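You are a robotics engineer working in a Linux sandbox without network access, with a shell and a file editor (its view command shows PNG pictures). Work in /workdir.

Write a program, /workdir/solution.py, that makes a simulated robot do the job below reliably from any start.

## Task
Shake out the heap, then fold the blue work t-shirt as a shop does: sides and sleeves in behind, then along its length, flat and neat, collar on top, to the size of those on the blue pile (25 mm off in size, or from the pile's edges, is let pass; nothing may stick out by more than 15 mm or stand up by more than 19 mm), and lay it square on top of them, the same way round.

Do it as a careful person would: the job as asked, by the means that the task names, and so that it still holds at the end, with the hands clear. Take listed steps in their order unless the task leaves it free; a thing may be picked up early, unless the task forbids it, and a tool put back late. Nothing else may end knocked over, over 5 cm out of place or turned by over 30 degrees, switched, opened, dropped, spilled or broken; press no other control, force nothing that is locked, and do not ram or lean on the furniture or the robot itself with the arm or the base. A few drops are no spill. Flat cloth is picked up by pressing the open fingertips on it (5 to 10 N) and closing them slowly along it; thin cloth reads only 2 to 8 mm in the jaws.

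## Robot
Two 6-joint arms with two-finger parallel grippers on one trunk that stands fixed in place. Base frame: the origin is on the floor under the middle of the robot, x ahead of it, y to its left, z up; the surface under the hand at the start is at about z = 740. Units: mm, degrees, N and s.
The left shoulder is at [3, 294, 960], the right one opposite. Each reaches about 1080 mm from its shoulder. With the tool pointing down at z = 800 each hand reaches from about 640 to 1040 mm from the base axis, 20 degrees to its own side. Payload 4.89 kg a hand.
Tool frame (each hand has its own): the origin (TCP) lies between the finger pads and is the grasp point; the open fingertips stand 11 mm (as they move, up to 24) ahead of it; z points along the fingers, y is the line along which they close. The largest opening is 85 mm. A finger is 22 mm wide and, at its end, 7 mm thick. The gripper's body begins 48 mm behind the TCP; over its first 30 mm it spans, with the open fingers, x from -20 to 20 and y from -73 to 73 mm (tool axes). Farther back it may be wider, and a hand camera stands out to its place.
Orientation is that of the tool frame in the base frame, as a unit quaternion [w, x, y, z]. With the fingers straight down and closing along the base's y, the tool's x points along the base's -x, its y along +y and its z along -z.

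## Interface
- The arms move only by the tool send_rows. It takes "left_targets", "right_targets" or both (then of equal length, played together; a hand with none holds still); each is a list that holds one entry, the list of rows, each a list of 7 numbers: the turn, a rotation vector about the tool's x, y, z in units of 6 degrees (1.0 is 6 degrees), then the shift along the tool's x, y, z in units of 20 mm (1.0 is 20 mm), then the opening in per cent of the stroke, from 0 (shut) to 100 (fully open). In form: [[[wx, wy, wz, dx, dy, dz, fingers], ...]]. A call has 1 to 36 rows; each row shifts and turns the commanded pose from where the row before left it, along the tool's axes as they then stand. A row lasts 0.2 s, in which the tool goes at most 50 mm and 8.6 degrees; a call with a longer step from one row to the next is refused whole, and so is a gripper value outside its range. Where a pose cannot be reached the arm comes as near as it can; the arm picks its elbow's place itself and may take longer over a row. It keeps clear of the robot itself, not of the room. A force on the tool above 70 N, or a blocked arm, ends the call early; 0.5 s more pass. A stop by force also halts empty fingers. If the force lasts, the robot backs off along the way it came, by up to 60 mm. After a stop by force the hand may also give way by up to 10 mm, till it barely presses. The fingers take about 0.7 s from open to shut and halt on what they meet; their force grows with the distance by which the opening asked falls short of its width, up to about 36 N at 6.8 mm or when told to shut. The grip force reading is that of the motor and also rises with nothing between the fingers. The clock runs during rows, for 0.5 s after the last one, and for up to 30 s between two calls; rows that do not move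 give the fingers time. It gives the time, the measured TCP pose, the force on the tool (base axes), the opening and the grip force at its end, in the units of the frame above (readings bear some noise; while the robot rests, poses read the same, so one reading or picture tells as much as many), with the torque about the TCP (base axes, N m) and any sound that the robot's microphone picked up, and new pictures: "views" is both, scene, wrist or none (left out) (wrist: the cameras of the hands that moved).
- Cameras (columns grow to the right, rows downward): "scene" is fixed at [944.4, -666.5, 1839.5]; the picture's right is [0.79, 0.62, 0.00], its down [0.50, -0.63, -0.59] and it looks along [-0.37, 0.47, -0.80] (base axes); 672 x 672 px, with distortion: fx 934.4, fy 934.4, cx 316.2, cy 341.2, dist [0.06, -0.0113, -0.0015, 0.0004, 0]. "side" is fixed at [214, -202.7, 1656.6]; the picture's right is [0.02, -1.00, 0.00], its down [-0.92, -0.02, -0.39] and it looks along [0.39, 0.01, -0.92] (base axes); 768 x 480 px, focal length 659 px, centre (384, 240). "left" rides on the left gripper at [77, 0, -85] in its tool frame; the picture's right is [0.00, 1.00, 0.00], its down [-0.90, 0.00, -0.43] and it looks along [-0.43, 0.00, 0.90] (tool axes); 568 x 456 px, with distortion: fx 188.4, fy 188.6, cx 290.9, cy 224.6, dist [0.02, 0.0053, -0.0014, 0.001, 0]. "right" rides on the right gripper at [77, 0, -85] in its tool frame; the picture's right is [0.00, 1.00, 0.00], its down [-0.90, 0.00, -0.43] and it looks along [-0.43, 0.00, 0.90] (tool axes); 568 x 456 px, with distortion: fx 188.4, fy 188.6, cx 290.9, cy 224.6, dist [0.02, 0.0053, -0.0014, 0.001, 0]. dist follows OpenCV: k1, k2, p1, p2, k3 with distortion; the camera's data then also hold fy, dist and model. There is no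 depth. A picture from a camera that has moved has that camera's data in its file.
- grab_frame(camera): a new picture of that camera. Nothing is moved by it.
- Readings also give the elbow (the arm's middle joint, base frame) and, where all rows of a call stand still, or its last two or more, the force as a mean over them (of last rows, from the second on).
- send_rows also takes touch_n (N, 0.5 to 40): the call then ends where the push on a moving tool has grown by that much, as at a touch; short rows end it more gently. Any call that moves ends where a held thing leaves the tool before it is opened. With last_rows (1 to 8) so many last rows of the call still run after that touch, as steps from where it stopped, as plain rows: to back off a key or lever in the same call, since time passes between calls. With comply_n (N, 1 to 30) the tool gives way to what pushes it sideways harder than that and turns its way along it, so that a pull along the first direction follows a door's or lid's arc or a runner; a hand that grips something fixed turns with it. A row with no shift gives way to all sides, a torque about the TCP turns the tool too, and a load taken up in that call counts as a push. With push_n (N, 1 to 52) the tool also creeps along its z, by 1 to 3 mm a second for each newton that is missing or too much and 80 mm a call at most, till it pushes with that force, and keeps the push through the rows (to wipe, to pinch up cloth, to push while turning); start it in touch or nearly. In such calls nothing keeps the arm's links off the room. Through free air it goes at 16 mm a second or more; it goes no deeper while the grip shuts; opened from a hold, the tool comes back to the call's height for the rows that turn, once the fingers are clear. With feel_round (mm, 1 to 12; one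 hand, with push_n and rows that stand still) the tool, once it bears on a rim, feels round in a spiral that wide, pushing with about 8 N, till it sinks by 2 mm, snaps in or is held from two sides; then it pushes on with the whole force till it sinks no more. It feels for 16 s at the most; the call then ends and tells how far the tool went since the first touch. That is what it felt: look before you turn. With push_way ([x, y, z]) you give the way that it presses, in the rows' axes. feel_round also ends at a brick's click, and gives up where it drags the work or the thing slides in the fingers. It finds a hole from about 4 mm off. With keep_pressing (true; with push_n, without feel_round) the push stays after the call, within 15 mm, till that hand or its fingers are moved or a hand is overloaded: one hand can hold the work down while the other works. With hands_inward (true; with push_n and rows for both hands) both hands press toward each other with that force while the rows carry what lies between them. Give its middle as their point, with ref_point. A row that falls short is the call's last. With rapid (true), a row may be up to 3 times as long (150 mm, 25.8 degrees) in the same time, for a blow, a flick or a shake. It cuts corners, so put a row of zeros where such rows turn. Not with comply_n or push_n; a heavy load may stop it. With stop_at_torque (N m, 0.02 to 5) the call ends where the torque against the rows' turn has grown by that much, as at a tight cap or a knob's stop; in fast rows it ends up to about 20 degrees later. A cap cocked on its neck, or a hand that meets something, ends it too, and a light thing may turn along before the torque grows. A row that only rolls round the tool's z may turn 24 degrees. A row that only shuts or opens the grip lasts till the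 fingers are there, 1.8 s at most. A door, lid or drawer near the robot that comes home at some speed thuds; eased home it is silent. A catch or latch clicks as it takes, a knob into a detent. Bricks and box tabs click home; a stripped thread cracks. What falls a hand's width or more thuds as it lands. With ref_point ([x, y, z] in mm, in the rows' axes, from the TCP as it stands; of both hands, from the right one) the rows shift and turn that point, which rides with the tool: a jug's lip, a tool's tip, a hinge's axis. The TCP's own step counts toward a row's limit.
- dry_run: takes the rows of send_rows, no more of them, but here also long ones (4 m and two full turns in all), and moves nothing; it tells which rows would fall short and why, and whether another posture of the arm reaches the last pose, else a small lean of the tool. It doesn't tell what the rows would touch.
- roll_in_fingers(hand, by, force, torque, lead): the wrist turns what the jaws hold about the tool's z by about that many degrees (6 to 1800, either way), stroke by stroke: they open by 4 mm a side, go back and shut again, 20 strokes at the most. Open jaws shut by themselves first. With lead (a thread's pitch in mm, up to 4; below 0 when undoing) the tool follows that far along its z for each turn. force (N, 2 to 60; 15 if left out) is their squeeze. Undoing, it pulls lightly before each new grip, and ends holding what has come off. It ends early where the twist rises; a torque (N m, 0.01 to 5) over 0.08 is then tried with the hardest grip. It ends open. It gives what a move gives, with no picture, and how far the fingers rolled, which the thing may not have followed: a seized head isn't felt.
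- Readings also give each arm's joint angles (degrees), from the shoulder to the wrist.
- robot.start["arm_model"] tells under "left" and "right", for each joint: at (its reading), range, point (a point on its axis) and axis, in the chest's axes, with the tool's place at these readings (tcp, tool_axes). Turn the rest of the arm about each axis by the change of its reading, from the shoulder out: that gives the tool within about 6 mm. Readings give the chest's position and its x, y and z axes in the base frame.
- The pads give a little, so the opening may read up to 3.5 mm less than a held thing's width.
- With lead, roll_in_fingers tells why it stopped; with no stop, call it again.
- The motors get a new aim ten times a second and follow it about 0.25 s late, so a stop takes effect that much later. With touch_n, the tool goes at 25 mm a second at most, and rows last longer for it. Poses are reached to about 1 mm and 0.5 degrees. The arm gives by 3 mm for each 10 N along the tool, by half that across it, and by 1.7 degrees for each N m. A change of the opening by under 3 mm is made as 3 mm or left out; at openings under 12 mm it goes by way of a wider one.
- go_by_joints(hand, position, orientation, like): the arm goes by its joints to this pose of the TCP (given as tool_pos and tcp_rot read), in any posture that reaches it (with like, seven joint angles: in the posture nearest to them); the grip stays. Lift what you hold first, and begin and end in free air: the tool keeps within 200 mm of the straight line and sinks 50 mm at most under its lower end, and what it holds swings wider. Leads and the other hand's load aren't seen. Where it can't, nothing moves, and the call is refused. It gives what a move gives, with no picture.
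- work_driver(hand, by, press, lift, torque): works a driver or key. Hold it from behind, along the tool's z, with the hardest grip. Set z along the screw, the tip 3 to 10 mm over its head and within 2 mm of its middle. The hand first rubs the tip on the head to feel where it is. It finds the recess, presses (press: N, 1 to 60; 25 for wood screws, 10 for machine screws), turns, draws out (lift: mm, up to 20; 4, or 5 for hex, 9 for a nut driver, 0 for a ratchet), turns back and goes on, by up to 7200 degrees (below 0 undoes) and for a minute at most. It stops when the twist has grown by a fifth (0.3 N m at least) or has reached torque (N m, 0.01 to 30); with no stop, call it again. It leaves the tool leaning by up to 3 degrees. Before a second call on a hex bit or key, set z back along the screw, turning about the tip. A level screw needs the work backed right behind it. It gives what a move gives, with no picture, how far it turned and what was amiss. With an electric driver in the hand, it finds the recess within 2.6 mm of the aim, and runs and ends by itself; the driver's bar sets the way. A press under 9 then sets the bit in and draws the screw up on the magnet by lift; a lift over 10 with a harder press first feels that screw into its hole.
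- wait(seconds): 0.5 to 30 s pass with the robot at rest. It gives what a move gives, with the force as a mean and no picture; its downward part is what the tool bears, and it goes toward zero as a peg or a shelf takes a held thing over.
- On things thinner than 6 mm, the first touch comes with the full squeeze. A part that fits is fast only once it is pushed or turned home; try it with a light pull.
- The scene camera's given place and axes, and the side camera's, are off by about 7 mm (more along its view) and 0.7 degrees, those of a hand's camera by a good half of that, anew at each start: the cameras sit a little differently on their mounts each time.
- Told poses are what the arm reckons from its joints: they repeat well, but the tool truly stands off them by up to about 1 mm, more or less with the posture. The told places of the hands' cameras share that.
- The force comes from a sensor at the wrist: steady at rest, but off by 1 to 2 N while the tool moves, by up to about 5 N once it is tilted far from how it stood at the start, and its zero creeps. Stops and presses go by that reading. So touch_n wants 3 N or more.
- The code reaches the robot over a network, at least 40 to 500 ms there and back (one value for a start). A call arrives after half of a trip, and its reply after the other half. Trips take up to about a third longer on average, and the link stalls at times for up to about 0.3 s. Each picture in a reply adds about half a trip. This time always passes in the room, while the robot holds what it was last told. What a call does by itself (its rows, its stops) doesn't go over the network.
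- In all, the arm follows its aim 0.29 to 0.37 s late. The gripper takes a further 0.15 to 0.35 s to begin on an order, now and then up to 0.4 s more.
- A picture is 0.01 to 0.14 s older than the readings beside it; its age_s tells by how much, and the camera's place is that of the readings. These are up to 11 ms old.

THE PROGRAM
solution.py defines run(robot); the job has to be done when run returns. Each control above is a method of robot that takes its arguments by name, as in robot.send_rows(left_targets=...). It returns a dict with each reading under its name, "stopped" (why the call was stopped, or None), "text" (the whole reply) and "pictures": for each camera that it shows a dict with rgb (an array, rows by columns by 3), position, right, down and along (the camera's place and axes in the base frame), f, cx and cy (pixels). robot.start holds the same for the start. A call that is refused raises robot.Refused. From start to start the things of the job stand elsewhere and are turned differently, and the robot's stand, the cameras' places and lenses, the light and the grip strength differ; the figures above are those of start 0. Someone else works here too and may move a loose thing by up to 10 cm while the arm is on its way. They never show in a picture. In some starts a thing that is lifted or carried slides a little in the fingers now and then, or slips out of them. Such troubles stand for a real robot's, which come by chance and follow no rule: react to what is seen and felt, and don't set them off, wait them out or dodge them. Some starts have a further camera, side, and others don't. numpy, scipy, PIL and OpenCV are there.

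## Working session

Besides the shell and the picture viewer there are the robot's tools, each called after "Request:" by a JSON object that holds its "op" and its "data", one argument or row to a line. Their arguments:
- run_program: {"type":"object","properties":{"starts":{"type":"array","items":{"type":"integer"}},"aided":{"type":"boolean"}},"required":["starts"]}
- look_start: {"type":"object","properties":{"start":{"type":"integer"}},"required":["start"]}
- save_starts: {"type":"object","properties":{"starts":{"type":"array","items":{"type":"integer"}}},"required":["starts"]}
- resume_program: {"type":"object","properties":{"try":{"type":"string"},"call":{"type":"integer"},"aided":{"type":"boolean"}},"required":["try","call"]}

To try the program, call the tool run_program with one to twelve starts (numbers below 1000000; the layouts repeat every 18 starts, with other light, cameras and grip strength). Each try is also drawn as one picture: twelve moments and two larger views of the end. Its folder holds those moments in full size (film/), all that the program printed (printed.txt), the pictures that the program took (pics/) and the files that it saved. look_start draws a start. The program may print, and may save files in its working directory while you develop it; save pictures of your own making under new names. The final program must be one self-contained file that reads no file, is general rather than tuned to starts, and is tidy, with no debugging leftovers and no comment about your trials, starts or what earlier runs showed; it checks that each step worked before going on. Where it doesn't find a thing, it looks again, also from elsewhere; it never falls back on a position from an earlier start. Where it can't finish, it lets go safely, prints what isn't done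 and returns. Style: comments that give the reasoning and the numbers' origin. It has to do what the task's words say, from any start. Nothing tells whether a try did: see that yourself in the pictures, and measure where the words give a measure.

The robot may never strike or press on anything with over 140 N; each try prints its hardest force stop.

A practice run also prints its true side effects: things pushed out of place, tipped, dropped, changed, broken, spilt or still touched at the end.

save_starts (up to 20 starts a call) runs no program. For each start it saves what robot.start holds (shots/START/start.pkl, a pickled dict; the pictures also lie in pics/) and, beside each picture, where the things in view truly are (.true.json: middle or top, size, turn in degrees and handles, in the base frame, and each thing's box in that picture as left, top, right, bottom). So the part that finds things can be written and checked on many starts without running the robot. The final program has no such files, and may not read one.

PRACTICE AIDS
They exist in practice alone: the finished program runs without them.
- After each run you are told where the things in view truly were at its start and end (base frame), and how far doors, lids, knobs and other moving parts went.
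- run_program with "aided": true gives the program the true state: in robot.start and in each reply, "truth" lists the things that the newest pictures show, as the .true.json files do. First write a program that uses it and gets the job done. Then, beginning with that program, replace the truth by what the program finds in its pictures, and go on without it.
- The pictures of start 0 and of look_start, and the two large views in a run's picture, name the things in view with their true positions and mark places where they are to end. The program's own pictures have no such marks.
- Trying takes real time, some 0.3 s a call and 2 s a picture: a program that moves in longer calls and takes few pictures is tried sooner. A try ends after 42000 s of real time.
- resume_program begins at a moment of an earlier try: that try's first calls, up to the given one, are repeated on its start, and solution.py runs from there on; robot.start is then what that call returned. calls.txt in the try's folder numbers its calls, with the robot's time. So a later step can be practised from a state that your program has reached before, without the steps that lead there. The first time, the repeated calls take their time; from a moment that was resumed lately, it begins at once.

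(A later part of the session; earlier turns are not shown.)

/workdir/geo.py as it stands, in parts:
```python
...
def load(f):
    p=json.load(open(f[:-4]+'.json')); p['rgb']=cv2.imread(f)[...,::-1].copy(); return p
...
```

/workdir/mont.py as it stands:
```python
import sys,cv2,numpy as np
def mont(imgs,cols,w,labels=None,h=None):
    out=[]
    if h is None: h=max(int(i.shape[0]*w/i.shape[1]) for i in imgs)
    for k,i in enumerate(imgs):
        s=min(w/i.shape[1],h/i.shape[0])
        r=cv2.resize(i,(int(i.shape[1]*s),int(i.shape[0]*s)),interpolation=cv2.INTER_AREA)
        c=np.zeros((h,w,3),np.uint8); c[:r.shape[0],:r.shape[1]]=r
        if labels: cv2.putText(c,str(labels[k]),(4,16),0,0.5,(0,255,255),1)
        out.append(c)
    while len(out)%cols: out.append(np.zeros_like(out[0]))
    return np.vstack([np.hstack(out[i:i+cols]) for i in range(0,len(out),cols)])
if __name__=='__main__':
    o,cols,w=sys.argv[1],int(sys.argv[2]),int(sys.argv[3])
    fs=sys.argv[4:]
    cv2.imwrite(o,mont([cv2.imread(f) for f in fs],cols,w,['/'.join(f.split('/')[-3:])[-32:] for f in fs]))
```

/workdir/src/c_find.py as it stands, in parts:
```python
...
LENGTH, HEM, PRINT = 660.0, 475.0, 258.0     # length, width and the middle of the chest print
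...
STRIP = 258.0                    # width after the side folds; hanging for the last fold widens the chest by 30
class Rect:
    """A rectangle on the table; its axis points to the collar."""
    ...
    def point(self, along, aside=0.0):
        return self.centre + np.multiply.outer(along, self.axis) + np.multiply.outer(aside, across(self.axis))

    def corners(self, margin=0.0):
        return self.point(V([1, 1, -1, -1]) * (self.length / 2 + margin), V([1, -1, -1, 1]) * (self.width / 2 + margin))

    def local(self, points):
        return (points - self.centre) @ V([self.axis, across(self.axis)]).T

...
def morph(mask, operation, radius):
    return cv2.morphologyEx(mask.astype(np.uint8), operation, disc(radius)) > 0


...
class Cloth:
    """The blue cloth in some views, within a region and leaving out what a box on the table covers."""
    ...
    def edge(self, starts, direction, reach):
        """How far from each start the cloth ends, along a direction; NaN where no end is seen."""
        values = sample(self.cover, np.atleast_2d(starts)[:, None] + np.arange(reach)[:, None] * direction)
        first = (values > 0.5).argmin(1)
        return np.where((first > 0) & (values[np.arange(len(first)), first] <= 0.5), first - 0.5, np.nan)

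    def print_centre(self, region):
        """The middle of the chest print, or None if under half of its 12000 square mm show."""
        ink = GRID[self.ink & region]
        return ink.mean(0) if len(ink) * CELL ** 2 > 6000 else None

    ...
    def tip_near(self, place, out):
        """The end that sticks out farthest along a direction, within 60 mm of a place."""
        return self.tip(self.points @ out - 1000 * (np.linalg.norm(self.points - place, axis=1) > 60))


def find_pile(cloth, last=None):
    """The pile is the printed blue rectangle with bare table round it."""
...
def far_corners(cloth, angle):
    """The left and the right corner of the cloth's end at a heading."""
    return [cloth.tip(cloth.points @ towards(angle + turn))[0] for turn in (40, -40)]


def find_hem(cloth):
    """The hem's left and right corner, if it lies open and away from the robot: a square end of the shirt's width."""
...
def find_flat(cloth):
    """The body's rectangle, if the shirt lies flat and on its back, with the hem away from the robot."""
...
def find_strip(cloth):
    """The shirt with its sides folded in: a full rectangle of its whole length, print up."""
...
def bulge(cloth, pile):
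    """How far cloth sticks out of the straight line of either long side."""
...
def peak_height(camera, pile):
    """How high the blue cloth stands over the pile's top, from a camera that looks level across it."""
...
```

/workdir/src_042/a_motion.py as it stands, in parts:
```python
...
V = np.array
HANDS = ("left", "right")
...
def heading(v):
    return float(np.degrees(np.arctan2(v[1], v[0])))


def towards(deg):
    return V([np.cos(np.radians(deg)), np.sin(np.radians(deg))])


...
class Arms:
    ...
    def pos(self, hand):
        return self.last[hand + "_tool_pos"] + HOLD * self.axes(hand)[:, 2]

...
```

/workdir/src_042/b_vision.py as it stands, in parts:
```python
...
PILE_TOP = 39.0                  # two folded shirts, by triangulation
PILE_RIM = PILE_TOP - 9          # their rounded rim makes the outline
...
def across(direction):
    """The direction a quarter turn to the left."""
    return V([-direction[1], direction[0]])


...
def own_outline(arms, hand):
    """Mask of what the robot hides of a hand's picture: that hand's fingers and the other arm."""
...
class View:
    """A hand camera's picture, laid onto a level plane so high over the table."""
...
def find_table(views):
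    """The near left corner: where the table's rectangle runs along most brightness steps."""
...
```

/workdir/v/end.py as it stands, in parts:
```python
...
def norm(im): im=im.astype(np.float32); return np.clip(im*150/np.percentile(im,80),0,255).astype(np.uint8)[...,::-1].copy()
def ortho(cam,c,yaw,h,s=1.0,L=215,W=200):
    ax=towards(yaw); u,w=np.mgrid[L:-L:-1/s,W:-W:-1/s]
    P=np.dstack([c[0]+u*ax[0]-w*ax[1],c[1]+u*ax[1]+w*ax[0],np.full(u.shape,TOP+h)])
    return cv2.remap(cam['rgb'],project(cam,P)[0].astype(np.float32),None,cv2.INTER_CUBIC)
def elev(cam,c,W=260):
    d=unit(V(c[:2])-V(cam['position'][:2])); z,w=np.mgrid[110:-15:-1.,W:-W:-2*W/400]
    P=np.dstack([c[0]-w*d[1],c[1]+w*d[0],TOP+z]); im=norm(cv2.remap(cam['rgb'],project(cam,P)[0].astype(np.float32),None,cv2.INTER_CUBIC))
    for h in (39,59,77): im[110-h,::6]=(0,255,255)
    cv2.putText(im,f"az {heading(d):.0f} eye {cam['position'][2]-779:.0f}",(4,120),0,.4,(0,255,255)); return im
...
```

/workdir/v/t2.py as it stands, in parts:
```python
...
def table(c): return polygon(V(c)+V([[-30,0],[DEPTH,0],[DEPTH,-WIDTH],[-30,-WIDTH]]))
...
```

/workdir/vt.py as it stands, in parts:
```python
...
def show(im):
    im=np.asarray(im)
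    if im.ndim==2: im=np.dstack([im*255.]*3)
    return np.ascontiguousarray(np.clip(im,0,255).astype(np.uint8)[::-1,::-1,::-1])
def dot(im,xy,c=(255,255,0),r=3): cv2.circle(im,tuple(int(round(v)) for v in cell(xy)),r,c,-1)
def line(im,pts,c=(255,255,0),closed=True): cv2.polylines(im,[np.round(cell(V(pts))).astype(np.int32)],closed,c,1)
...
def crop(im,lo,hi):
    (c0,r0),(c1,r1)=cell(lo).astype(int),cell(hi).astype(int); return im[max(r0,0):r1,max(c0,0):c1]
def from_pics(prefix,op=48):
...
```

Request:
{"op": "run_program", "data": {
  "starts": [127,128,130,132,133,134,137,138,139,140,142,143]
}}

```text
start 127: the program ran to its end; ended at 918 s after 251 calls; force stops 0; side effects: none; picture: runs/042_start127/film.png
truly, at the start (base frame, mm): blue work t-shirt middle [704.0, 53.0, 780.0], its own corners (two of the hem, then the upper outer ends) [[587.0, 36.0, 742.0], [711.0, 74.0, 742.0], [628.0, -72.0, 741.0], [617.0, 105.0, 741.0]], the middle of its top edge [840.0, 58.0, 745.0], 13% lying open; folded blue work t-shirt middle [619.0, -309.0, 769.0], turned -92.0 degrees; folded blue work t-shirt middle [625.0, -320.0, 749.0], turned -94.0 degrees
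truly, at the end (base frame, mm): blue work t-shirt middle [602.0, -310.0, 793.0], its own corners (two of the hem, then the upper outer ends) [[705.0, -256.0, 788.0], [706.0, -393.0, 781.0], [696.0, -315.0, 781.0], [703.0, -340.0, 797.0]], the middle of its top edge [803.0, -325.0, 781.0], 31% lying open
Trying again: the cloth is no longer where it was seen.
Folding it anew: it does not lie flat on the pile.
Folding it anew: it hangs over the pile's edge.
The shirt lies folded on the pile.

start 128: the program ran to its end; ended at 257 s after 61 calls; force stops 0; side effects: none; picture: runs/042_start128/film.png
truly, at the start (base frame, mm): blue work t-shirt middle [492.0, 78.0, 780.0], its own corners (two of the hem, then the upper outer ends) [[373.0, 85.0, 742.0], [503.0, 97.0, 742.0], [391.0, -29.0, 741.0], [418.0, 146.0, 741.0]], the middle of its top edge [625.0, 54.0, 745.0], 13% lying open; folded blue work t-shirt middle [409.0, -303.0, 769.0], turned -94.0 degrees; folded blue work t-shirt middle [414.0, -316.0, 749.0], turned -96.0 degrees
truly, at the end (base frame, mm): blue work t-shirt middle [396.0, -305.0, 794.0], its own corners (two of the hem, then the upper outer ends) [[488.0, -250.0, 795.0], [504.0, -376.0, 784.0], [476.0, -306.0, 786.0], [499.0, -336.0, 800.0]], the middle of its top edge [593.0, -330.0, 780.0], 30% lying open
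The shirt lies folded on the pile.

start 130: the program ran to its end; ended at 217 s after 52 calls; force stops 0; side effects: none; picture: runs/042_start130/film.png
truly, at the start (base frame, mm): blue work t-shirt middle [540.0, -83.0, 780.0], its own corners (two of the hem, then the upper outer ends) [[421.0, -80.0, 742.0], [550.0, -64.0, 741.0], [442.0, -194.0, 741.0], [463.0, -17.0, 741.0]], the middle of its top edge [674.0, -103.0, 745.0], 13% lying open; folded blue work t-shirt middle [496.0, -375.0, 769.0], turned -90.0 degrees; folded blue work t-shirt middle [502.0, -384.0, 749.0], turned -93.0 degrees
truly, at the end (base frame, mm): blue work t-shirt middle [485.0, -380.0, 792.0], its own corners (two of the hem, then the upper outer ends) [[591.0, -303.0, 784.0], [592.0, -444.0, 787.0], [586.0, -367.0, 780.0], [588.0, -418.0, 789.0]], the middle of its top edge [689.0, -401.0, 770.0], 30% lying open
The shirt lies folded on the pile.

start 132: the program ran to its end; ended at 243 s after 61 calls; force stops 0; side effects: none; picture: runs/042_start132/film.png
truly, at the start (base frame, mm): blue work t-shirt middle [679.0, 20.0, 780.0], its own corners (two of the hem, then the upper outer ends) [[562.0, 46.0, 742.0], [692.0, 37.0, 741.0], [562.0, -70.0, 741.0], [616.0, 99.0, 741.0]], the middle of its top edge [806.0, -24.0, 745.0], 13% lying open; folded blue work t-shirt middle [629.0, -303.0, 769.0], turned -95.0 degrees; folded blue work t-shirt middle [633.0, -317.0, 749.0], turned -98.0 degrees
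truly, at the end (base frame, mm): blue work t-shirt middle [613.0, -301.0, 792.0], its own corners (two of the hem, then the upper outer ends) [[745.0, -223.0, 784.0], [739.0, -366.0, 785.0], [716.0, -296.0, 785.0], [701.0, -345.0, 800.0]], the middle of its top edge [802.0, -332.0, 781.0], 29% lying open
The shirt lies folded on the pile.

start 133: the program ran to its end; ended at 273 s after 63 calls; force stops 0; side effects: none; picture: runs/042_start133/film.png
truly, at the start (base frame, mm): blue work t-shirt middle [612.0, -193.0, 780.0], its own corners (two of the hem, then the upper outer ends) [[494.0, -180.0, 742.0], [624.0, -175.0, 742.0], [506.0, -295.0, 741.0], [541.0, -121.0, 741.0]], the middle of its top edge [745.0, -223.0, 745.0], 13% lying open; folded blue work t-shirt middle [541.0, -549.0, 769.0], turned -102.0 degrees; folded blue work t-shirt middle [542.0, -555.0, 749.0], turned -105.0 degrees
truly, at the end (base frame, mm): blue work t-shirt middle [486.0, -561.0, 793.0], its own corners (two of the hem, then the upper outer ends) [[582.0, -520.0, 784.0], [596.0, -622.0, 791.0], [578.0, -588.0, 789.0], [592.0, -597.0, 803.0]], the middle of its top edge [686.0, -548.0, 781.0], 30% lying open
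The shirt lies folded on the pile.

start 134: the program ran to its end; ended at 1026 s after 249 calls; force stops 0; side effects: none; picture: runs/042_start134/film.png
truly, at the start (base frame, mm): blue work t-shirt middle [689.0, 22.0, 780.0], its own corners (two of the hem, then the upper outer ends) [[584.0, 78.0, 742.0], [707.0, 35.0, 742.0], [553.0, -34.0, 741.0], [650.0, 115.0, 741.0]], the middle of its top edge [801.0, -55.0, 745.0], 13% lying open; folded blue work t-shirt middle [590.0, -349.0, 769.0], turned -77.0 degrees; folded blue work t-shirt middle [594.0, -350.0, 749.0], turned -80.0 degrees
truly, at the end (base frame, mm): blue work t-shirt middle [579.0, -358.0, 793.0], its own corners (two of the hem, then the upper outer ends) [[682.0, -272.0, 783.0], [710.0, -392.0, 784.0], [688.0, -349.0, 784.0], [685.0, -372.0, 801.0]], the middle of its top edge [763.0, -295.0, 781.0], 30% lying open
Folding it anew: a part of it sticks out.
Folding it anew: a part of it sticks out.
Folding it anew: it does not lie flat on the pile.
Not done: it does not lie flat on the pile.

start 137: the program ran to its end; ended at 244 s after 61 calls; force stops 0; side effects: none; picture: runs/042_start137/film.png
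truly, at the start (base frame, mm): blue work t-shirt middle [454.0, -151.0, 780.0], its own corners (two of the hem, then the upper outer ends) [[335.0, -158.0, 742.0], [463.0, -131.0, 742.0], [366.0, -269.0, 741.0], [372.0, -92.0, 741.0]], the middle of its top edge [589.0, -159.0, 745.0], 13% lying open; folded blue work t-shirt middle [439.0, -493.0, 769.0], turned -89.0 degrees; folded blue work t-shirt middle [445.0, -501.0, 749.0], turned -92.0 degrees
truly, at the end (base frame, mm): blue work t-shirt middle [429.0, -494.0, 792.0], its own corners (two of the hem, then the upper outer ends) [[546.0, -453.0, 784.0], [541.0, -544.0, 785.0], [523.0, -477.0, 785.0], [525.0, -541.0, 802.0]], the middle of its top edge [624.0, -488.0, 780.0], 30% lying open
The shirt lies folded on the pile.

start 138: the program ran to its end; ended at 261 s after 61 calls; force stops 0; side effects: none; picture: runs/042_start138/film.png
truly, at the start (base frame, mm): blue work t-shirt middle [471.0, -233.0, 780.0], its own corners (two of the hem, then the upper outer ends) [[359.0, -273.0, 742.0], [474.0, -211.0, 742.0], [420.0, -371.0, 741.0], [376.0, -199.0, 741.0]], the middle of its top edge [603.0, -202.0, 745.0], 13% lying open; folded blue work t-shirt middle [446.0, -572.0, 769.0], turned -87.0 degrees; folded blue work t-shirt middle [451.0, -578.0, 749.0], turned -90.0 degrees
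truly, at the end (base frame, mm): blue work t-shirt middle [434.0, -575.0, 794.0], its own corners (two of the hem, then the upper outer ends) [[542.0, -525.0, 798.0], [551.0, -654.0, 796.0], [530.0, -586.0, 786.0], [544.0, -535.0, 807.0]], the middle of its top edge [625.0, -569.0, 781.0], 30% lying open
The shirt lies folded on the pile.

start 139: the program ran to its end; ended at 263 s after 61 calls; force stops 0; side effects: none; picture: runs/042_start139/film.png
truly, at the start (base frame, mm): blue work t-shirt middle [669.0, 26.0, 780.0], its own corners (two of the hem, then the upper outer ends) [[552.0, 49.0, 742.0], [683.0, 44.0, 742.0], [555.0, -67.0, 741.0], [604.0, 104.0, 741.0]], the middle of its top edge [798.0, -15.0, 745.0], 13% lying open; folded blue work t-shirt middle [577.0, -324.0, 769.0], turned -83.0 degrees; folded blue work t-shirt middle [581.0, -325.0, 749.0], turned -86.0 degrees
truly, at the end (base frame, mm): blue work t-shirt middle [560.0, -325.0, 792.0], its own corners (two of the hem, then the upper outer ends) [[660.0, -261.0, 786.0], [674.0, -364.0, 789.0], [657.0, -319.0, 788.0], [670.0, -344.0, 797.0]], the middle of its top edge [754.0, -288.0, 781.0], 31% lying open
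The shirt lies folded on the pile.

start 140: the program ran to its end; ended at 472 s after 119 calls; force stops 0; side effects: none; picture: runs/042_start140/film.png
truly, at the start (base frame, mm): blue work t-shirt middle [515.0, 39.0, 780.0], its own corners (two of the hem, then the upper outer ends) [[396.0, 34.0, 742.0], [524.0, 59.0, 742.0], [426.0, -78.0, 741.0], [434.0, 99.0, 741.0]], the middle of its top edge [650.0, 29.0, 745.0], 13% lying open; folded blue work t-shirt middle [468.0, -309.0, 769.0], turned -96.0 degrees; folded blue work t-shirt middle [472.0, -323.0, 749.0], turned -99.0 degrees
truly, at the end (base frame, mm): blue work t-shirt middle [456.0, -306.0, 792.0], its own corners (two of the hem, then the upper outer ends) [[573.0, -266.0, 783.0], [563.0, -403.0, 785.0], [529.0, -293.0, 789.0], [566.0, -351.0, 790.0]], the middle of its top edge [646.0, -352.0, 781.0], 31% lying open
Folding it anew: it does not lie flat on the pile.
The shirt lies folded on the pile.

start 142: the program ran to its end; ended at 249 s after 61 calls; force stops 0; side effects: none; picture: runs/042_start142/film.png
truly, at the start (base frame, mm): blue work t-shirt middle [489.0, -77.0, 780.0], its own corners (two of the hem, then the upper outer ends) [[373.0, -47.0, 742.0], [503.0, -60.0, 742.0], [369.0, -163.0, 741.0], [428.0, 4.0, 741.0]], the middle of its top edge [615.0, -125.0, 745.0], 13% lying open; folded blue work t-shirt middle [465.0, -510.0, 769.0], turned -86.0 degrees; folded blue work t-shirt middle [470.0, -514.0, 749.0], turned -89.0 degrees
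truly, at the end (base frame, mm): blue work t-shirt middle [453.0, -510.0, 792.0], its own corners (two of the hem, then the upper outer ends) [[563.0, -468.0, 793.0], [560.0, -566.0, 796.0], [565.0, -497.0, 785.0], [561.0, -526.0, 795.0]], the middle of its top edge [652.0, -484.0, 779.0], 30% lying open
The shirt lies folded on the pile.

start 143: the program ran to its end; ended at 1589 s after 416 calls; force stops 0; side effects: none; picture: runs/042_start143/film.png
truly, at the start (base frame, mm): blue work t-shirt middle [664.0, 1.0, 780.0], its own corners (two of the hem, then the upper outer ends) [[557.0, 53.0, 742.0], [681.0, 14.0, 742.0], [529.0, -59.0, 741.0], [621.0, 93.0, 741.0]], the middle of its top edge [778.0, -72.0, 745.0], 13% lying open; folded blue work t-shirt middle [627.0, -258.0, 769.0], turned -99.0 degrees; folded blue work t-shirt middle [630.0, -268.0, 749.0], turned -102.0 degrees
truly, at the end (base frame, mm): blue work t-shirt middle [605.0, -254.0, 793.0], its own corners (two of the hem, then the upper outer ends) [[729.0, -196.0, 782.0], [733.0, -331.0, 793.0], [701.0, -250.0, 784.0], [719.0, -257.0, 788.0]], the middle of its top edge [772.0, -345.0, 781.0], 29% lying open; folded blue work t-shirt middle [626.0, -259.0, 769.0], turned -100.0 degrees; folded blue work t-shirt middle [630.0, -268.0, 749.0], turned -102.0 degrees
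Not done: it does not lie square on the pile.
```

```bash
cd /workdir; ls runs/042_start130/pics | tr '\n' ' ' | sed 's/[0-9]*_[a-z]*.json //g'; cat > v/fin.py <<'E'
# usage: fin.py runs [starts] -> v/e.png; LAST=1 only the last check of each try; BAD=1 only flagged ones
import sys,os; sys.path.insert(0,'/workdir')
from vt import *
from v.t2 import PIL,TAB,table
from v.end import norm,ortho,elev
ims=[];lab=[]
for d in sorted(sum([glob.glob(f'/workdir/runs/{r}_start*') for r in sys.argv[1].split(',')],[])):
    st=int(d.split('start')[1]); name=d.split('/')[-1]
    if sys.argv[2:] and str(st) not in sys.argv[2:]: continue
    J=[(os.path.basename(f)[:-5].split('_'),json.load(open(f))) for f in sorted(glob.glob(d+'/pics/*.json'))]
    J=[(n[0],n[1],j) for n,j in J if n[1] in HANDS]
    p=PIL[st%18]; P=Rect(V(p[:2])-9*towards(p[2]+90),towards(p[2]+90),345,276); reg=table(TAB[st%18]); res=[]
    for i,(a,b) in enumerate(zip(J,J[1:])):
        if a[1]==b[1]=='right' and abs(a[2]['position'][2]-b[2]['position'][2])<8 and a[2]['position'][2]>1150 and V(a[2]['right'])@V(b[2]['right'])<-.99:
            def cl(h):
                out=[]
                for x in (a,b):
                    A=from_pics(f'{name}/pics/{x[0]}',85); out.append(Cloth([View(A.last['pictures']['right'],own_outline(A,'right'),h)],reg))
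                return out,A.last['pictures']['right']
            if int(a[0])<22 and i<20 and not any(x[2]['position'][2]<1080 for x in J[:i]):
                r=[find_pile(c,P) for c in cl(PILE_RIM)[0]]; P=Rect((r[0].centre+r[1].centre)/2,r[0].axis+r[1].axis,345,276); continue
            cs,cam=cl(PILE_TOP+10)
            ext=np.mean([np.percentile(P.local(c.points),(0,100),axis=0) for c in cs],0)-(9,0); pc=[c.print_centre(c.mask) for c in cs]
            im=norm(ortho(cam,P.point(9),heading(P.axis),49)); cv2.rectangle(im,(200-143,215-186),(200+143,215+186),(0,255,255),1); pk=None
            if i+2<len(J) and J[i+2][2]['position'][2]<840:
                sc=geo.load(f'{d}/pics/{J[i+2][0]}_{J[i+2][1]}.png'); pk=peak_height(sc,P); im=np.vstack([im,elev(sc,P.centre)])
            res.append((im,f'{st}.{a[0]}',f"along {ext[:,0].round()} aside {ext[:,1].round()} width {np.ptp(ext[:,1]):.0f} bulge {[round(bulge(c,P)) for c in cs]} print {None if any(x is None for x in pc) else P.local(np.mean(pc,0)).round()} peak {pk} pile off {(P.point(9)-p[:2]).round()} {heading(P.axis)-p[2]-90:.1f}"))
    for im,l,t in res[-1:] if os.environ.get('LAST') else res: ims.append(im); lab.append(l); print(l,t)
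H=max(len(i) for i in ims); ims=[np.vstack([i,np.zeros((H-len(i),400,3),np.uint8)]) for i in ims]
cv2.imwrite('/workdir/v/e.png',mont(ims,min(len(ims),int(os.environ.get('C',4))),int(os.environ.get('W',400)),lab))
E
python v/fin.py 042; C=5 W=360 python v/fin.py 042 127 134 140 143 >/dev/null
```

```text
000_left.png 000_right.png 000_scene.png 000_side.png 001_left.png 001_right.png 002_left.png 002_right.png 003_right.png 005_right.png 007_left.png 007_right.png 008_left.png 016_left.png 016_right.png 017_right.png 030_right.png 033_left.png 033_right.png 035_left.png 035_right.png 046_left.png 046_right.png 048_left.png 048_right.png 059_left.png 059_right.png 060_left.png 060_right.png 070_left.png 070_right.png 071_right.png 072_right.png 074_left.png 074_right.png 127.087 along [-195.  192.] aside [-149.  158.] width 306 bulge [4, 4] print [-70.  -2.] peak 45.0 pile off [ 2. -0.] 0.1
127.173 along [-207.  211.] aside [-163.  144.] width 306 bulge [8, 8] print [-81. -10.] peak None pile off [ 2. -0.] 0.1
127.298 along [-193.  194.] aside [-157.  148.] width 306 bulge [3, 3] print [-65.  -6.] peak 44.0 pile off [ 2. -0.] 0.1
128.084 along [-186.  194.] aside [-154.  144.] width 298 bulge [5, 4] print [-59.  -8.] peak 39.0 pile off [ 4. -1.] 0.0
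130.071 along [-189.  199.] aside [-154.  138.] width 292 bulge [5, 4] print [-55. -22.] peak 44.0 pile off [ 2. -0.] -0.9
132.085 along [-202.  193.] aside [-155.  156.] width 311 bulge [8, 8] print [-75. -20.] peak 36.0 pile off [ 2. -0.] -0.7
133.085 along [-193.  191.] aside [-150.  142.] width 292 bulge [6, 6] print [-57.  -2.] peak 40.0 pile off [-38.  -7.] 16.7
134.083 along [-195.  194.] aside [-157.  155.] width 312 bulge [5, 6] print [-71.  -3.] peak None pile off [ 2. -1.] -0.3
134.157 along [-195.  198.] aside [-154.  157.] width 312 bulge [5, 5] print [-70.   6.] peak None pile off [ 2. -1.] -0.3
134.227 along [-194.  193.] aside [-146.  156.] width 302 bulge [3, 2] print [-71.   6.] peak 52.0 pile off [ 2. -1.] -0.3
134.296 along [-194.  197.] aside [-157.  154.] width 311 bulge [3, 5] print [-71.   5.] peak 50.0 pile off [ 2. -1.] -0.3
137.085 along [-181.  194.] aside [-148.  141.] width 289 bulge [3, 4] print [-60.   3.] peak 35.0 pile off [ 2. -0.] -0.8
138.085 along [-188.  195.] aside [-150.  146.] width 296 bulge [3, 3] print [-64.  -8.] peak 43.0 pile off [ 1. -1.] -0.6
139.084 along [-191.  195.] aside [-148.  155.] width 303 bulge [4, 4] print [-65.  10.] peak 35.0 pile off [ 1. -1.] -0.3
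140.072 along [-196.  188.] aside [-143.  151.] width 294 bulge [6, 6] print [-63. -19.] peak None pile off [ 0. -2.] -0.1
140.130 along [-189.  278.] aside [-137.  392.] width 529 bulge [4, 6] print [-51. 114.] peak None pile off [ 0. -2.] -0.1
140.154 along [-191.  198.] aside [-148.  147.] width 294 bulge [3, 3] print [-63.  -2.] peak None pile off [ 0. -2.] -0.1
142.085 along [-190.  200.] aside [-150.  149.] width 299 bulge [4, 4] print [-58.  10.] peak 42.0 pile off [1. 1.] -0.5
143.048 along [-246.  226.] aside [-138.  367.] width 505 bulge [3, 5] print [-72.  -4.] peak None pile off [ 1. -1.] -1.0
143.098 along [-238.  224.] aside [-138.  368.] width 506 bulge [3, 4] print [-75.  -2.] peak None pile off [ 1. -1.] -1.0
143.163 along [-243.  216.] aside [-138.  359.] width 497 bulge [3, 4] print [-75.  -1.] peak None pile off [ 1. -1.] -1.0
143.225 along [-242.  221.] aside [-138.  365.] width 503 bulge [3, 4] print [-75.  -2.] peak None pile off [ 1. -1.] -1.0
143.275 along [-227.  173.] aside [-138.  371.] width 510 bulge [3, 5] print [-75.  -1.] peak None pile off [ 1. -1.] -1.0
143.306 along [-226.  182.] aside [-138.  370.] width 509 bulge [3, 4] print [-79.  88.] peak None pile off [ 1. -1.] -1.0
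143.347 along [-215.  165.] aside [-138.  347.] width 485 bulge [3, 4] print [-28.  17.] peak None pile off [ 1. -1.] -1.0
143.377 along [-231.  250.] aside [-138.  371.] width 509 bulge [3, 4] print [-60. -15.] peak None pile off [ 1. -1.] -1.0
143.408 along [-245.  199.] aside [-139.  364.] width 504 bulge [3, 5] print [-75.  -0.] peak None pile off [ 1. -1.] -1.0
143.475 along [-198.  173.] aside [-156.  150.] width 305 bulge [7, 11] print [-90. -38.] peak None pile off [ 1. -1.] -1.0
```

View /workdir/v/e.png

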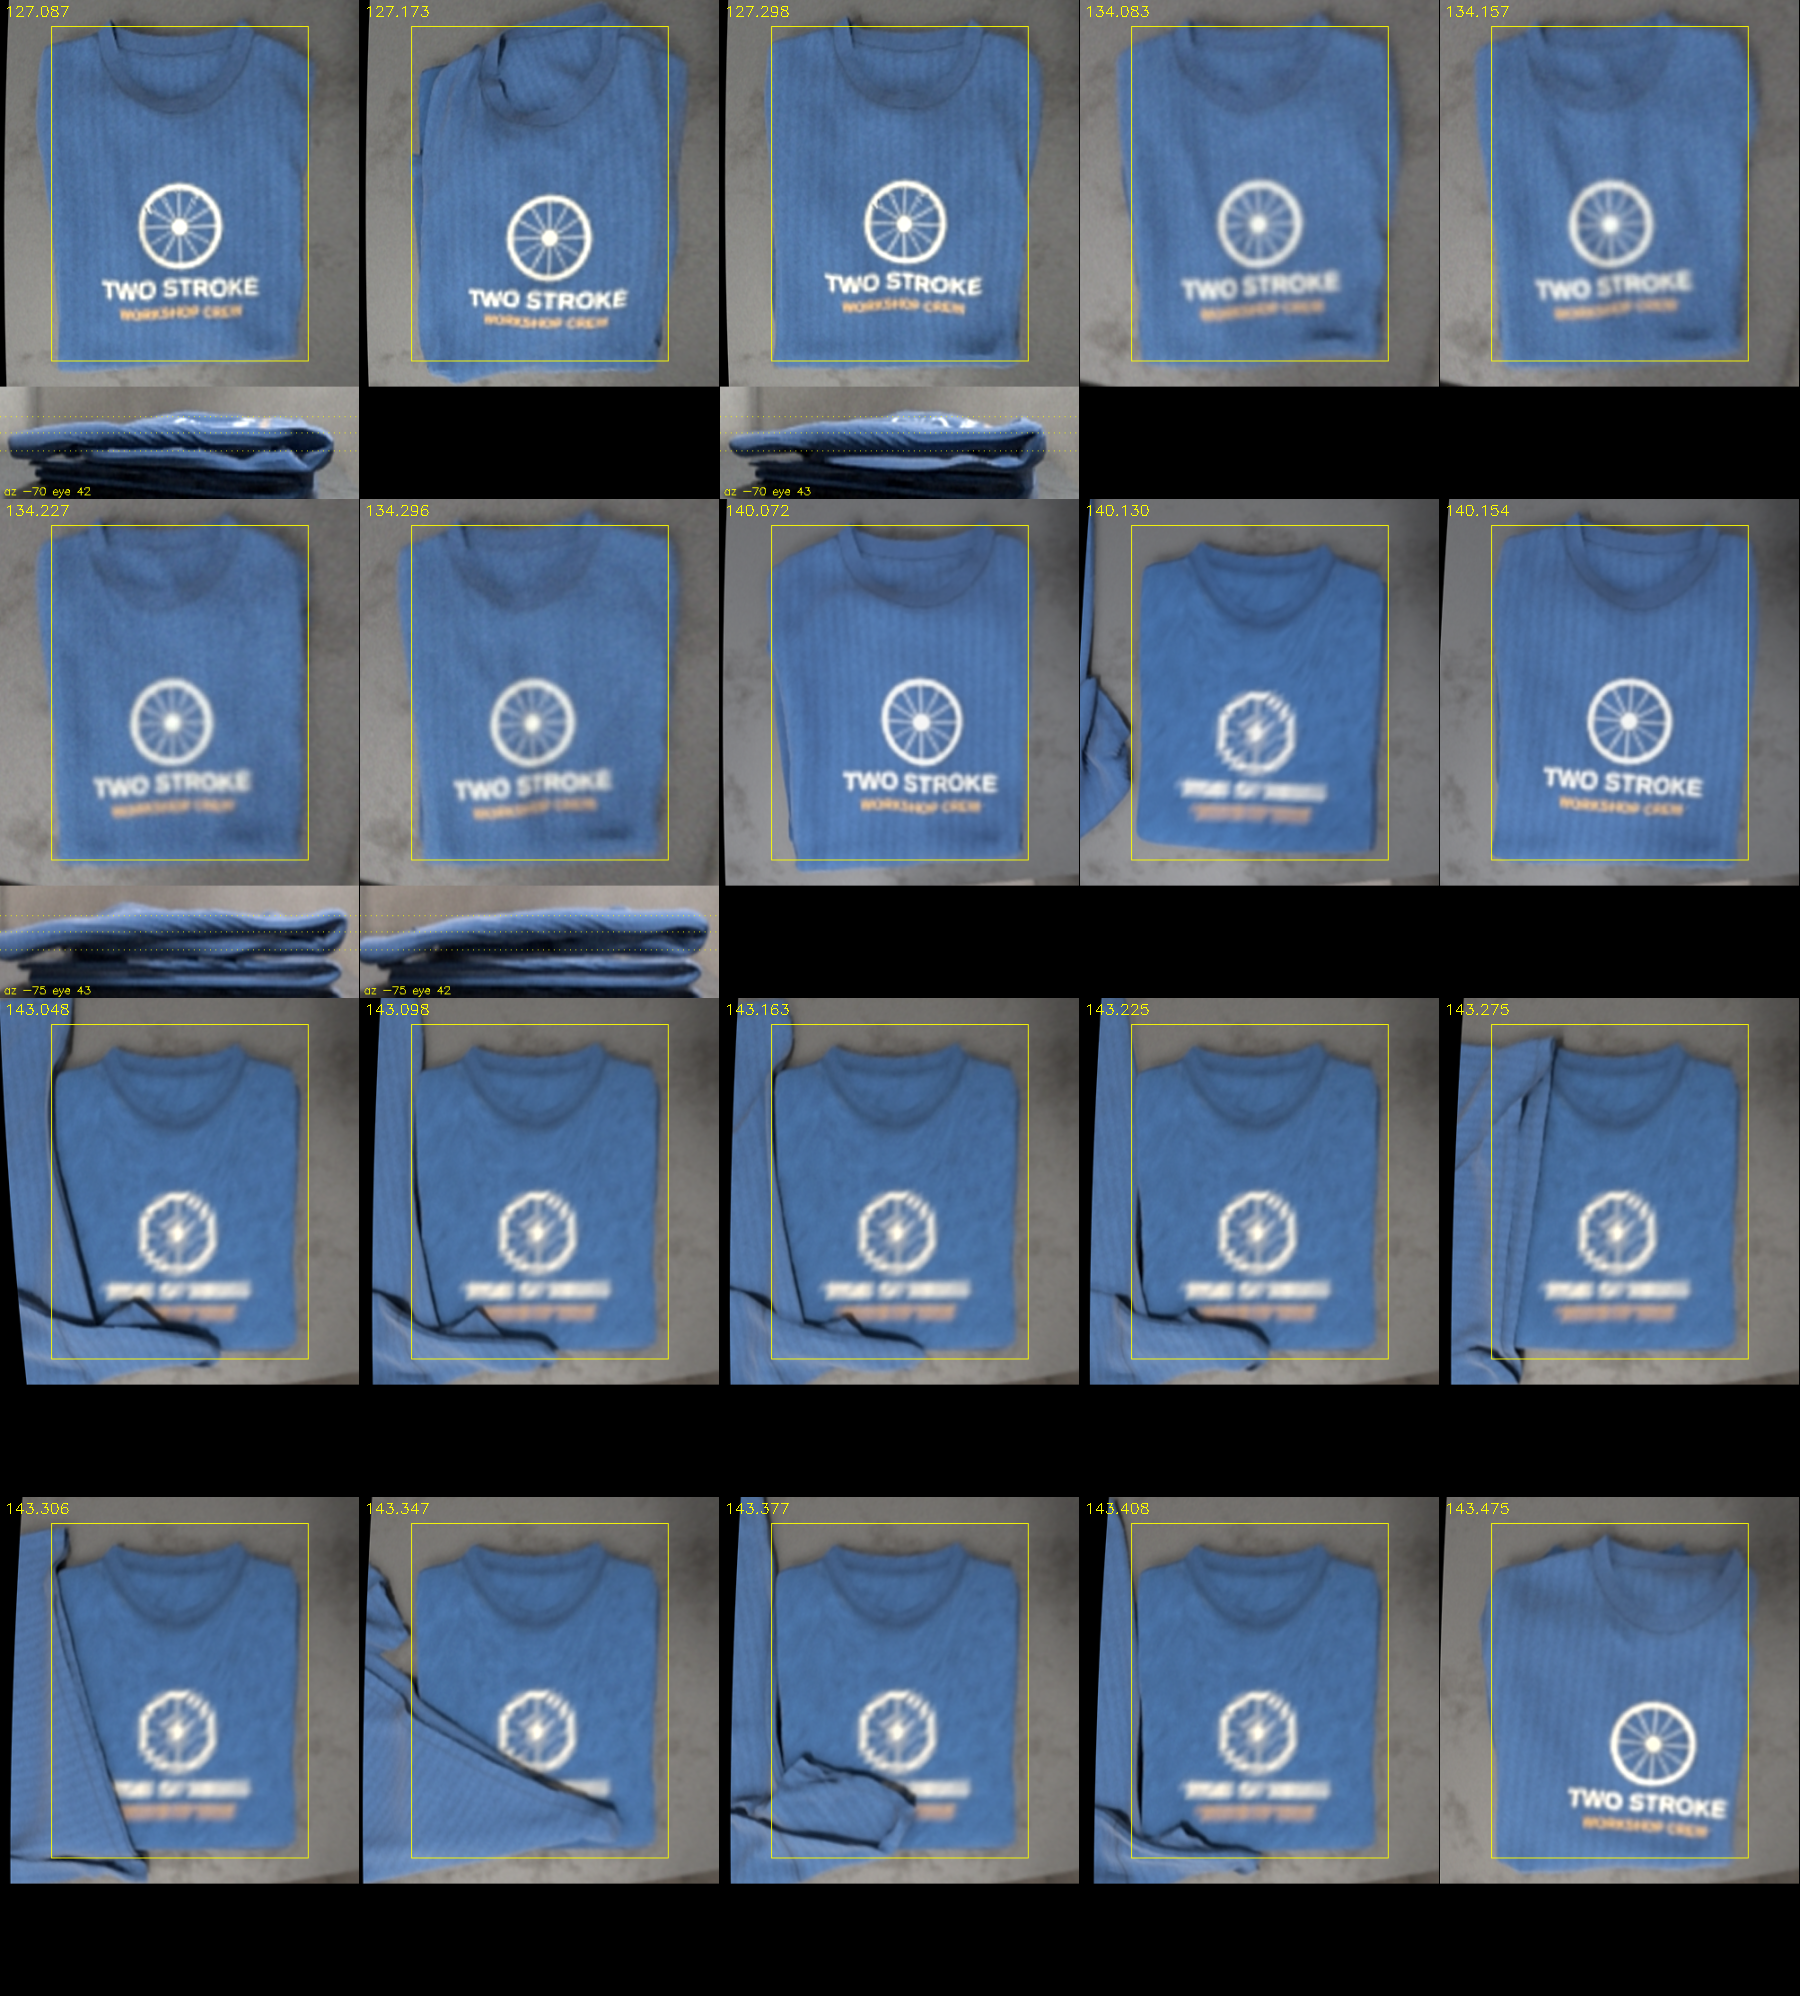

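```bash
cd /workdir; cat > v/ov.py <<'E'
# overviews of a final-build try
import sys,os; sys.path.insert(0,'/workdir')
from vt import *
from v.t2 import PIL,TAB,table
name=sys.argv[1]; d='/workdir/runs/'+name; st=int(name.split('start')[1]); p=PIL[st%18]
P=Rect(V(p[:2])-9*towards(p[2]+90),towards(p[2]+90),345,276); ims=[];lab=[];corner=None
for f in sorted(glob.glob(d+'/pics/*_left.json'))[1:]:
    n=os.path.basename(f)[:3]
    if not os.path.exists(f.replace('left','right')): continue
    A=from_pics(f'{name}/pics/{n}',50)
    if min(A.pos(h)[2] for h in HANDS)<1250: continue
    if corner is None:
        corner=find_table([View(A.last['pictures'][h],own_outline(A,h),0) for h in HANDS]); print('corner',corner,TAB[st%18]); continue
    if sys.argv[2:] and n not in sys.argv[2:]: continue
    vs=[View(A.last['pictures'][h],own_outline(A,h),3) for h in HANDS]; c=Cloth(vs,table(corner),P)
    if c.area<15000 or (ims and abs(c.area-la)<1500): continue
    la=c.area; ends=far_corners(c,0); hem = Rect(np.mean(ends, 0), -across(ends[0] - ends[1]), 0, np.linalg.norm(ends[0] - ends[1])); along = hem.local(c.points)[:, 0]
    s,b=find_strip(c),c.area>266000 and find_flat(c)
    print(n,round(c.area/1000),'hem',find_hem(c) is not None,round(hem.width),round(heading(hem.axis)),round(along.max()),[round((abs(along + k) < 10).sum() * .2) for k in (30, 130, 200, 260)],'strip',bool(s),'flat',bool(b))
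    w=V([v.seen+.02 for v in vs])[...,None]; im=np.ascontiguousarray((V([v.rgb for v in vs])*w).sum(0)/w.sum(0)*(.7+.7*c.seen[...,None]))
    im[c.mask^morph(c.mask,cv2.MORPH_ERODE,2)]=(255,0,0); line(im,P.corners()); [dot(im,e,(0,255,0)) for e in ends]; [line(im,r.corners()) for r in (s,b) if r]
    ims.append(show(crop(im,corner+(-40,-1000),corner+(760,40)))); lab.append(n)
cv2.imwrite('/workdir/v/a.png',mont(ims,min(len(ims),6),int(os.environ.get('W',300)),lab))
E
python v/ov.py 042_start143
```

```text
corner [368. 534.] (373, 545)
002 35 hem False 176 17 26 [191, 174, 49, 0] strip False flat False
046 196 hem True 442 0 8 [443, 398, 391, 386] strip False flat False
097 201 hem True 444 2 9 [459, 416, 407, 398] strip False flat False
122 145 hem False 294 -15 19 [302, 303, 327, 371] strip False flat False
162 196 hem True 446 1 7 [433, 406, 397, 389] strip False flat False
185 146 hem False 298 -14 15 [313, 314, 326, 371] strip False flat False
224 197 hem True 435 4 14 [451, 424, 409, 402] strip False flat False
246 145 hem False 297 -13 14 [311, 307, 333, 378] strip False flat False
274 229 hem False 472 -5 47 [493, 504, 521, 527] strip False flat False
308 230 hem False 482 -7 7 [260, 537, 549, 552] strip False flat False
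346 109 hem False 587 32 13 [478, 442, 276, 138] strip False flat False
376 224 hem True 448 3 9 [475, 446, 433, 422] strip False flat False
407 214 hem True 456 1 4 [469, 447, 435, 426] strip False flat False
420 301 hem True 443 -9 10 [466, 466, 445, 443] strip False flat False
447 231 hem True 452 0 28 [423, 411, 405, 400] strip False flat False
456 301 hem True 439 -10 18 [464, 467, 467, 465] strip False flat True
466 148 hem False 618 0 8 [583, 609, 598, 0] strip True flat False
```

View /workdir/v/a.png

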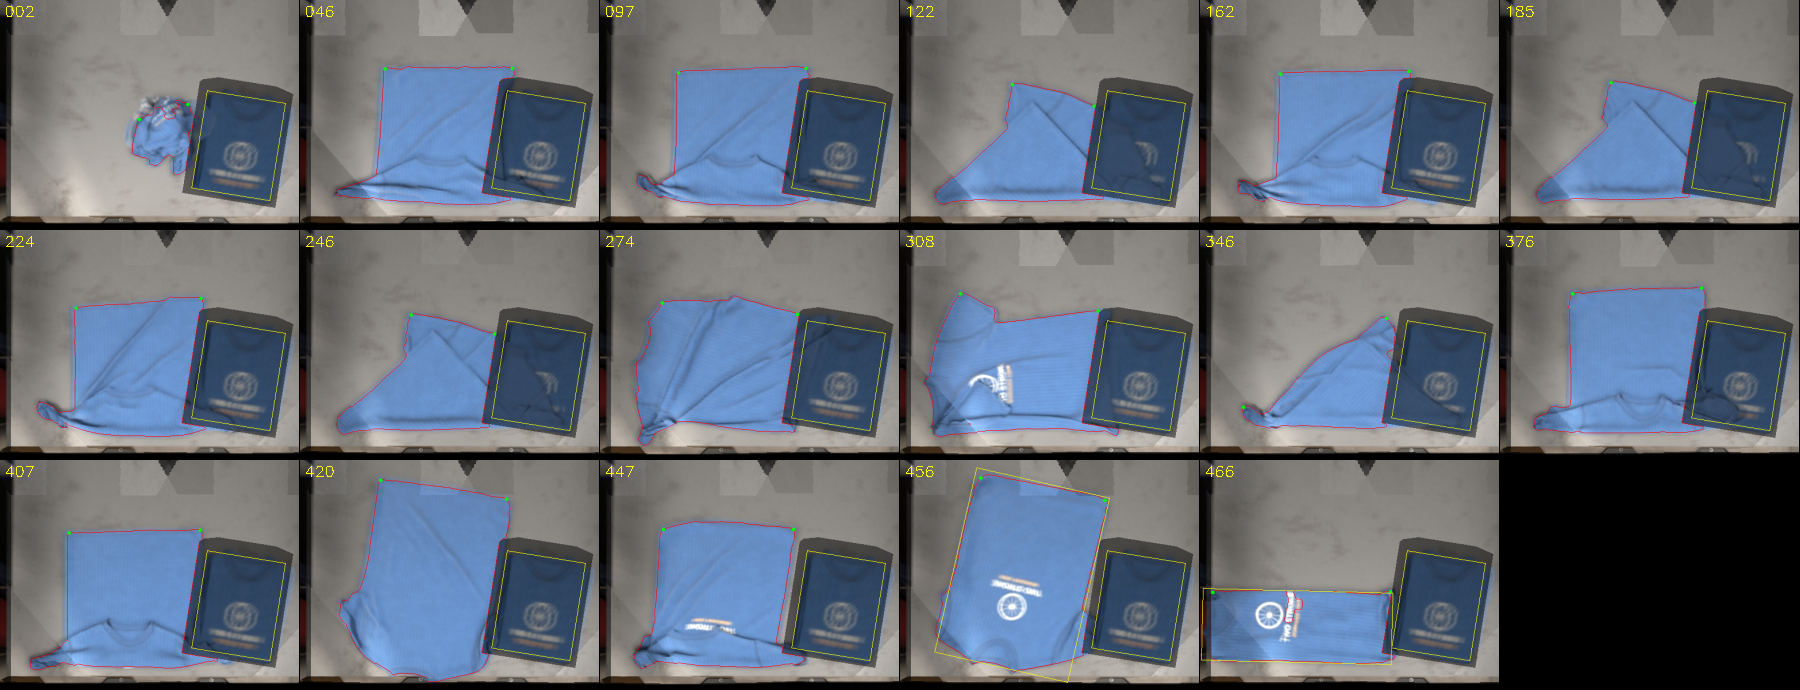

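```bash
cd /workdir; cat > v/fs.py <<'E'
# replays the side-fold decisions of final-build tries
import sys,os; sys.path.insert(0,'/workdir')
from vt import *
from v.t2 import PIL,TAB,table
INSET=20
for d in sorted(sum([glob.glob(f'/workdir/runs/{r}_start*') for r in sys.argv[1].split(',')],[])):
  name=d.split('/')[-1]; st=int(name.split('start')[1]); p=PIL[st%18]
  if st%18==7: p=(503,-556,-85)
  P=Rect(V(p[:2])-9*towards(p[2]+90),towards(p[2]+90),345,276); reg=table(TAB[st%18])
  ns=[os.path.basename(f)[:3] for f in sorted(glob.glob(d+'/pics/*_left.json'))[3:] if os.path.exists(f.replace('left','right'))]
  def cl(n,hands=HANDS,op=50,earlier=None):
    A=from_pics(f'{name}/pics/{n}',op); return Cloth([View(A.last['pictures'][h],own_outline(A,h),3) for h in hands],reg,P,earlier)
  z=lambda n,h: json.load(open(f'{d}/pics/{n}_{h}.json'))['position']
  for a,b,e in zip(ns,ns[1:],ns[2:]):
    if not (z(a,'left')[2]>1300 and z(b,'left')[2]<1100 and z(b,'right')[0]-z(b,'left')[0]>400): continue
    c=cl(a); body=find_flat(c)
    if not body: continue
    line_,right=STRIP/2,across(body.axis); close={h:cl(b,[h],44,c) for h in HANDS}
    collar = V([close["left"].tip_near(place, body.axis)[0] for place in body.point(LENGTH / 2 + 10, V([-68, 68]))])
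    seam = line_ + close["right"].edge(body.point(V([50, 80, 110]) - LENGTH / 2, line_), right, 160)
    s=cl(e); S=find_strip(s)
    print(name[9:],a,'print',body.local(c.print_centre(c.mask))[1].round(),'collar',body.local(collar).ravel().round(),'off',body.local(collar)[:,1].mean().round(),(np.median(seam)-HEM/2).round(),'| strip',S and (round(S.width),round(S.local(s.print_centre(s.mask))[1]),round(S.centre[0]-S.width/2-TAB[st%18][0])))
E
python v/fs.py 041,042
```

```text
108 069 print -10.0 collar [341. -83. 338.  61.] off -11.0 -14.0 | strip (256, -4, 48)
109 060 print -4.0 collar [340. -70. 338.  70.] off 0.0 3.0 | strip (261, 0, 56)
111 127 print -0.0 collar [345. -77. 340.  71.] off -3.0 -6.0 | strip (258, 13, 50)
112 045 print -5.0 collar [345. -82. 346.  54.] off -14.0 -4.0 | strip (255, 7, 58)
113 046 print -5.0 collar [341. -71. 341.  63.] off -4.0 -1.0 | strip (264, 2, 62)
114 060 print -3.0 collar [340. -86. 339.  64.] off -11.0 9.0 | strip (264, 10, 53)
115 063 print -6.0 collar [340. -71. 338.  74.] off 1.0 8.0 | strip (259, 0, 61)
117 045 print -8.0 collar [344. -61. 344.  69.] off 4.0 5.0 | strip (268, -5, 56)
118 060 print 3.0 collar [346. -63. 342.  73.] off 5.0 -5.0 | strip (251, 1, 60)
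121 045 print -1.0 collar [338. -76. 337.  68.] off -4.0 3.0 | strip None
123 058 print -0.0 collar [346. -65. 345.  71.] off 3.0 -1.0 | strip (263, 9, 56)
125 059 print -6.0 collar [341. -77. 336.  66.] off -5.0 1.0 | strip (251, 3, 55)
127 063 print -2.0 collar [349. -74. 341.  70.] off -2.0 3.0 | strip (256, -11, 62)
127 143 print -3.0 collar [348. -70. 340.  78.] off 4.0 3.0 | strip (262, -4, 66)
127 279 print -7.0 collar [342. -75. 338.  69.] off -3.0 4.0 | strip (263, -13, 58)
128 060 print -5.0 collar [339. -69. 336.  73.] off 2.0 0.0 | strip (255, -13, 53)
130 046 print -4.0 collar [349. -63. 346.  70.] off 4.0 3.0 | strip (248, -21, 72)
132 060 print -3.0 collar [345. -75. 338.  74.] off -0.0 2.0 | strip (248, -23, 43)
133 060 print -5.0 collar [348. -73. 349.  68.] off -3.0 -2.0 | strip (249, 0, 74)
134 059 print -3.0 collar [341. -88. 336.  64.] off -12.0 10.0 | strip (259, -2, 68)
134 136 print -7.0 collar [337. -94. 335.  60.] off -17.0 8.0 | strip (255, 4, 72)
134 207 print -0.0 collar [346. -83. 337.  61.] off -11.0 10.0 | strip (258, 4, 66)
134 277 print 1.0 collar [344. -86. 333.  56.] off -15.0 9.0 | strip (253, 4, 71)
137 060 print -6.0 collar [340. -64. 341.  76.] off 6.0 0.0 | strip (258, -5, 63)
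138 060 print -9.0 collar [332. -72. 333.  65.] off -3.0 4.0 | strip (248, -11, 47)
139 060 print 3.0 collar [342. -81. 337.  67.] off -7.0 -1.0 | strip (265, 9, 45)
140 046 print 5.0 collar [344. -59. 340.  86.] off 14.0 5.0 | strip (246, -18, 56)
140 132 print 4.0 collar [344. -68. 341.  81.] off 7.0 4.0 | strip (253, -9, 56)
142 060 print 2.0 collar [345. -66. 342.  77.] off 5.0 0.0 | strip (259, -4, 59)
143 456 print -11.0 collar [ 338. -102.  339.   36.] off -33.0 -4.0 | strip (250, -21, 47)
```

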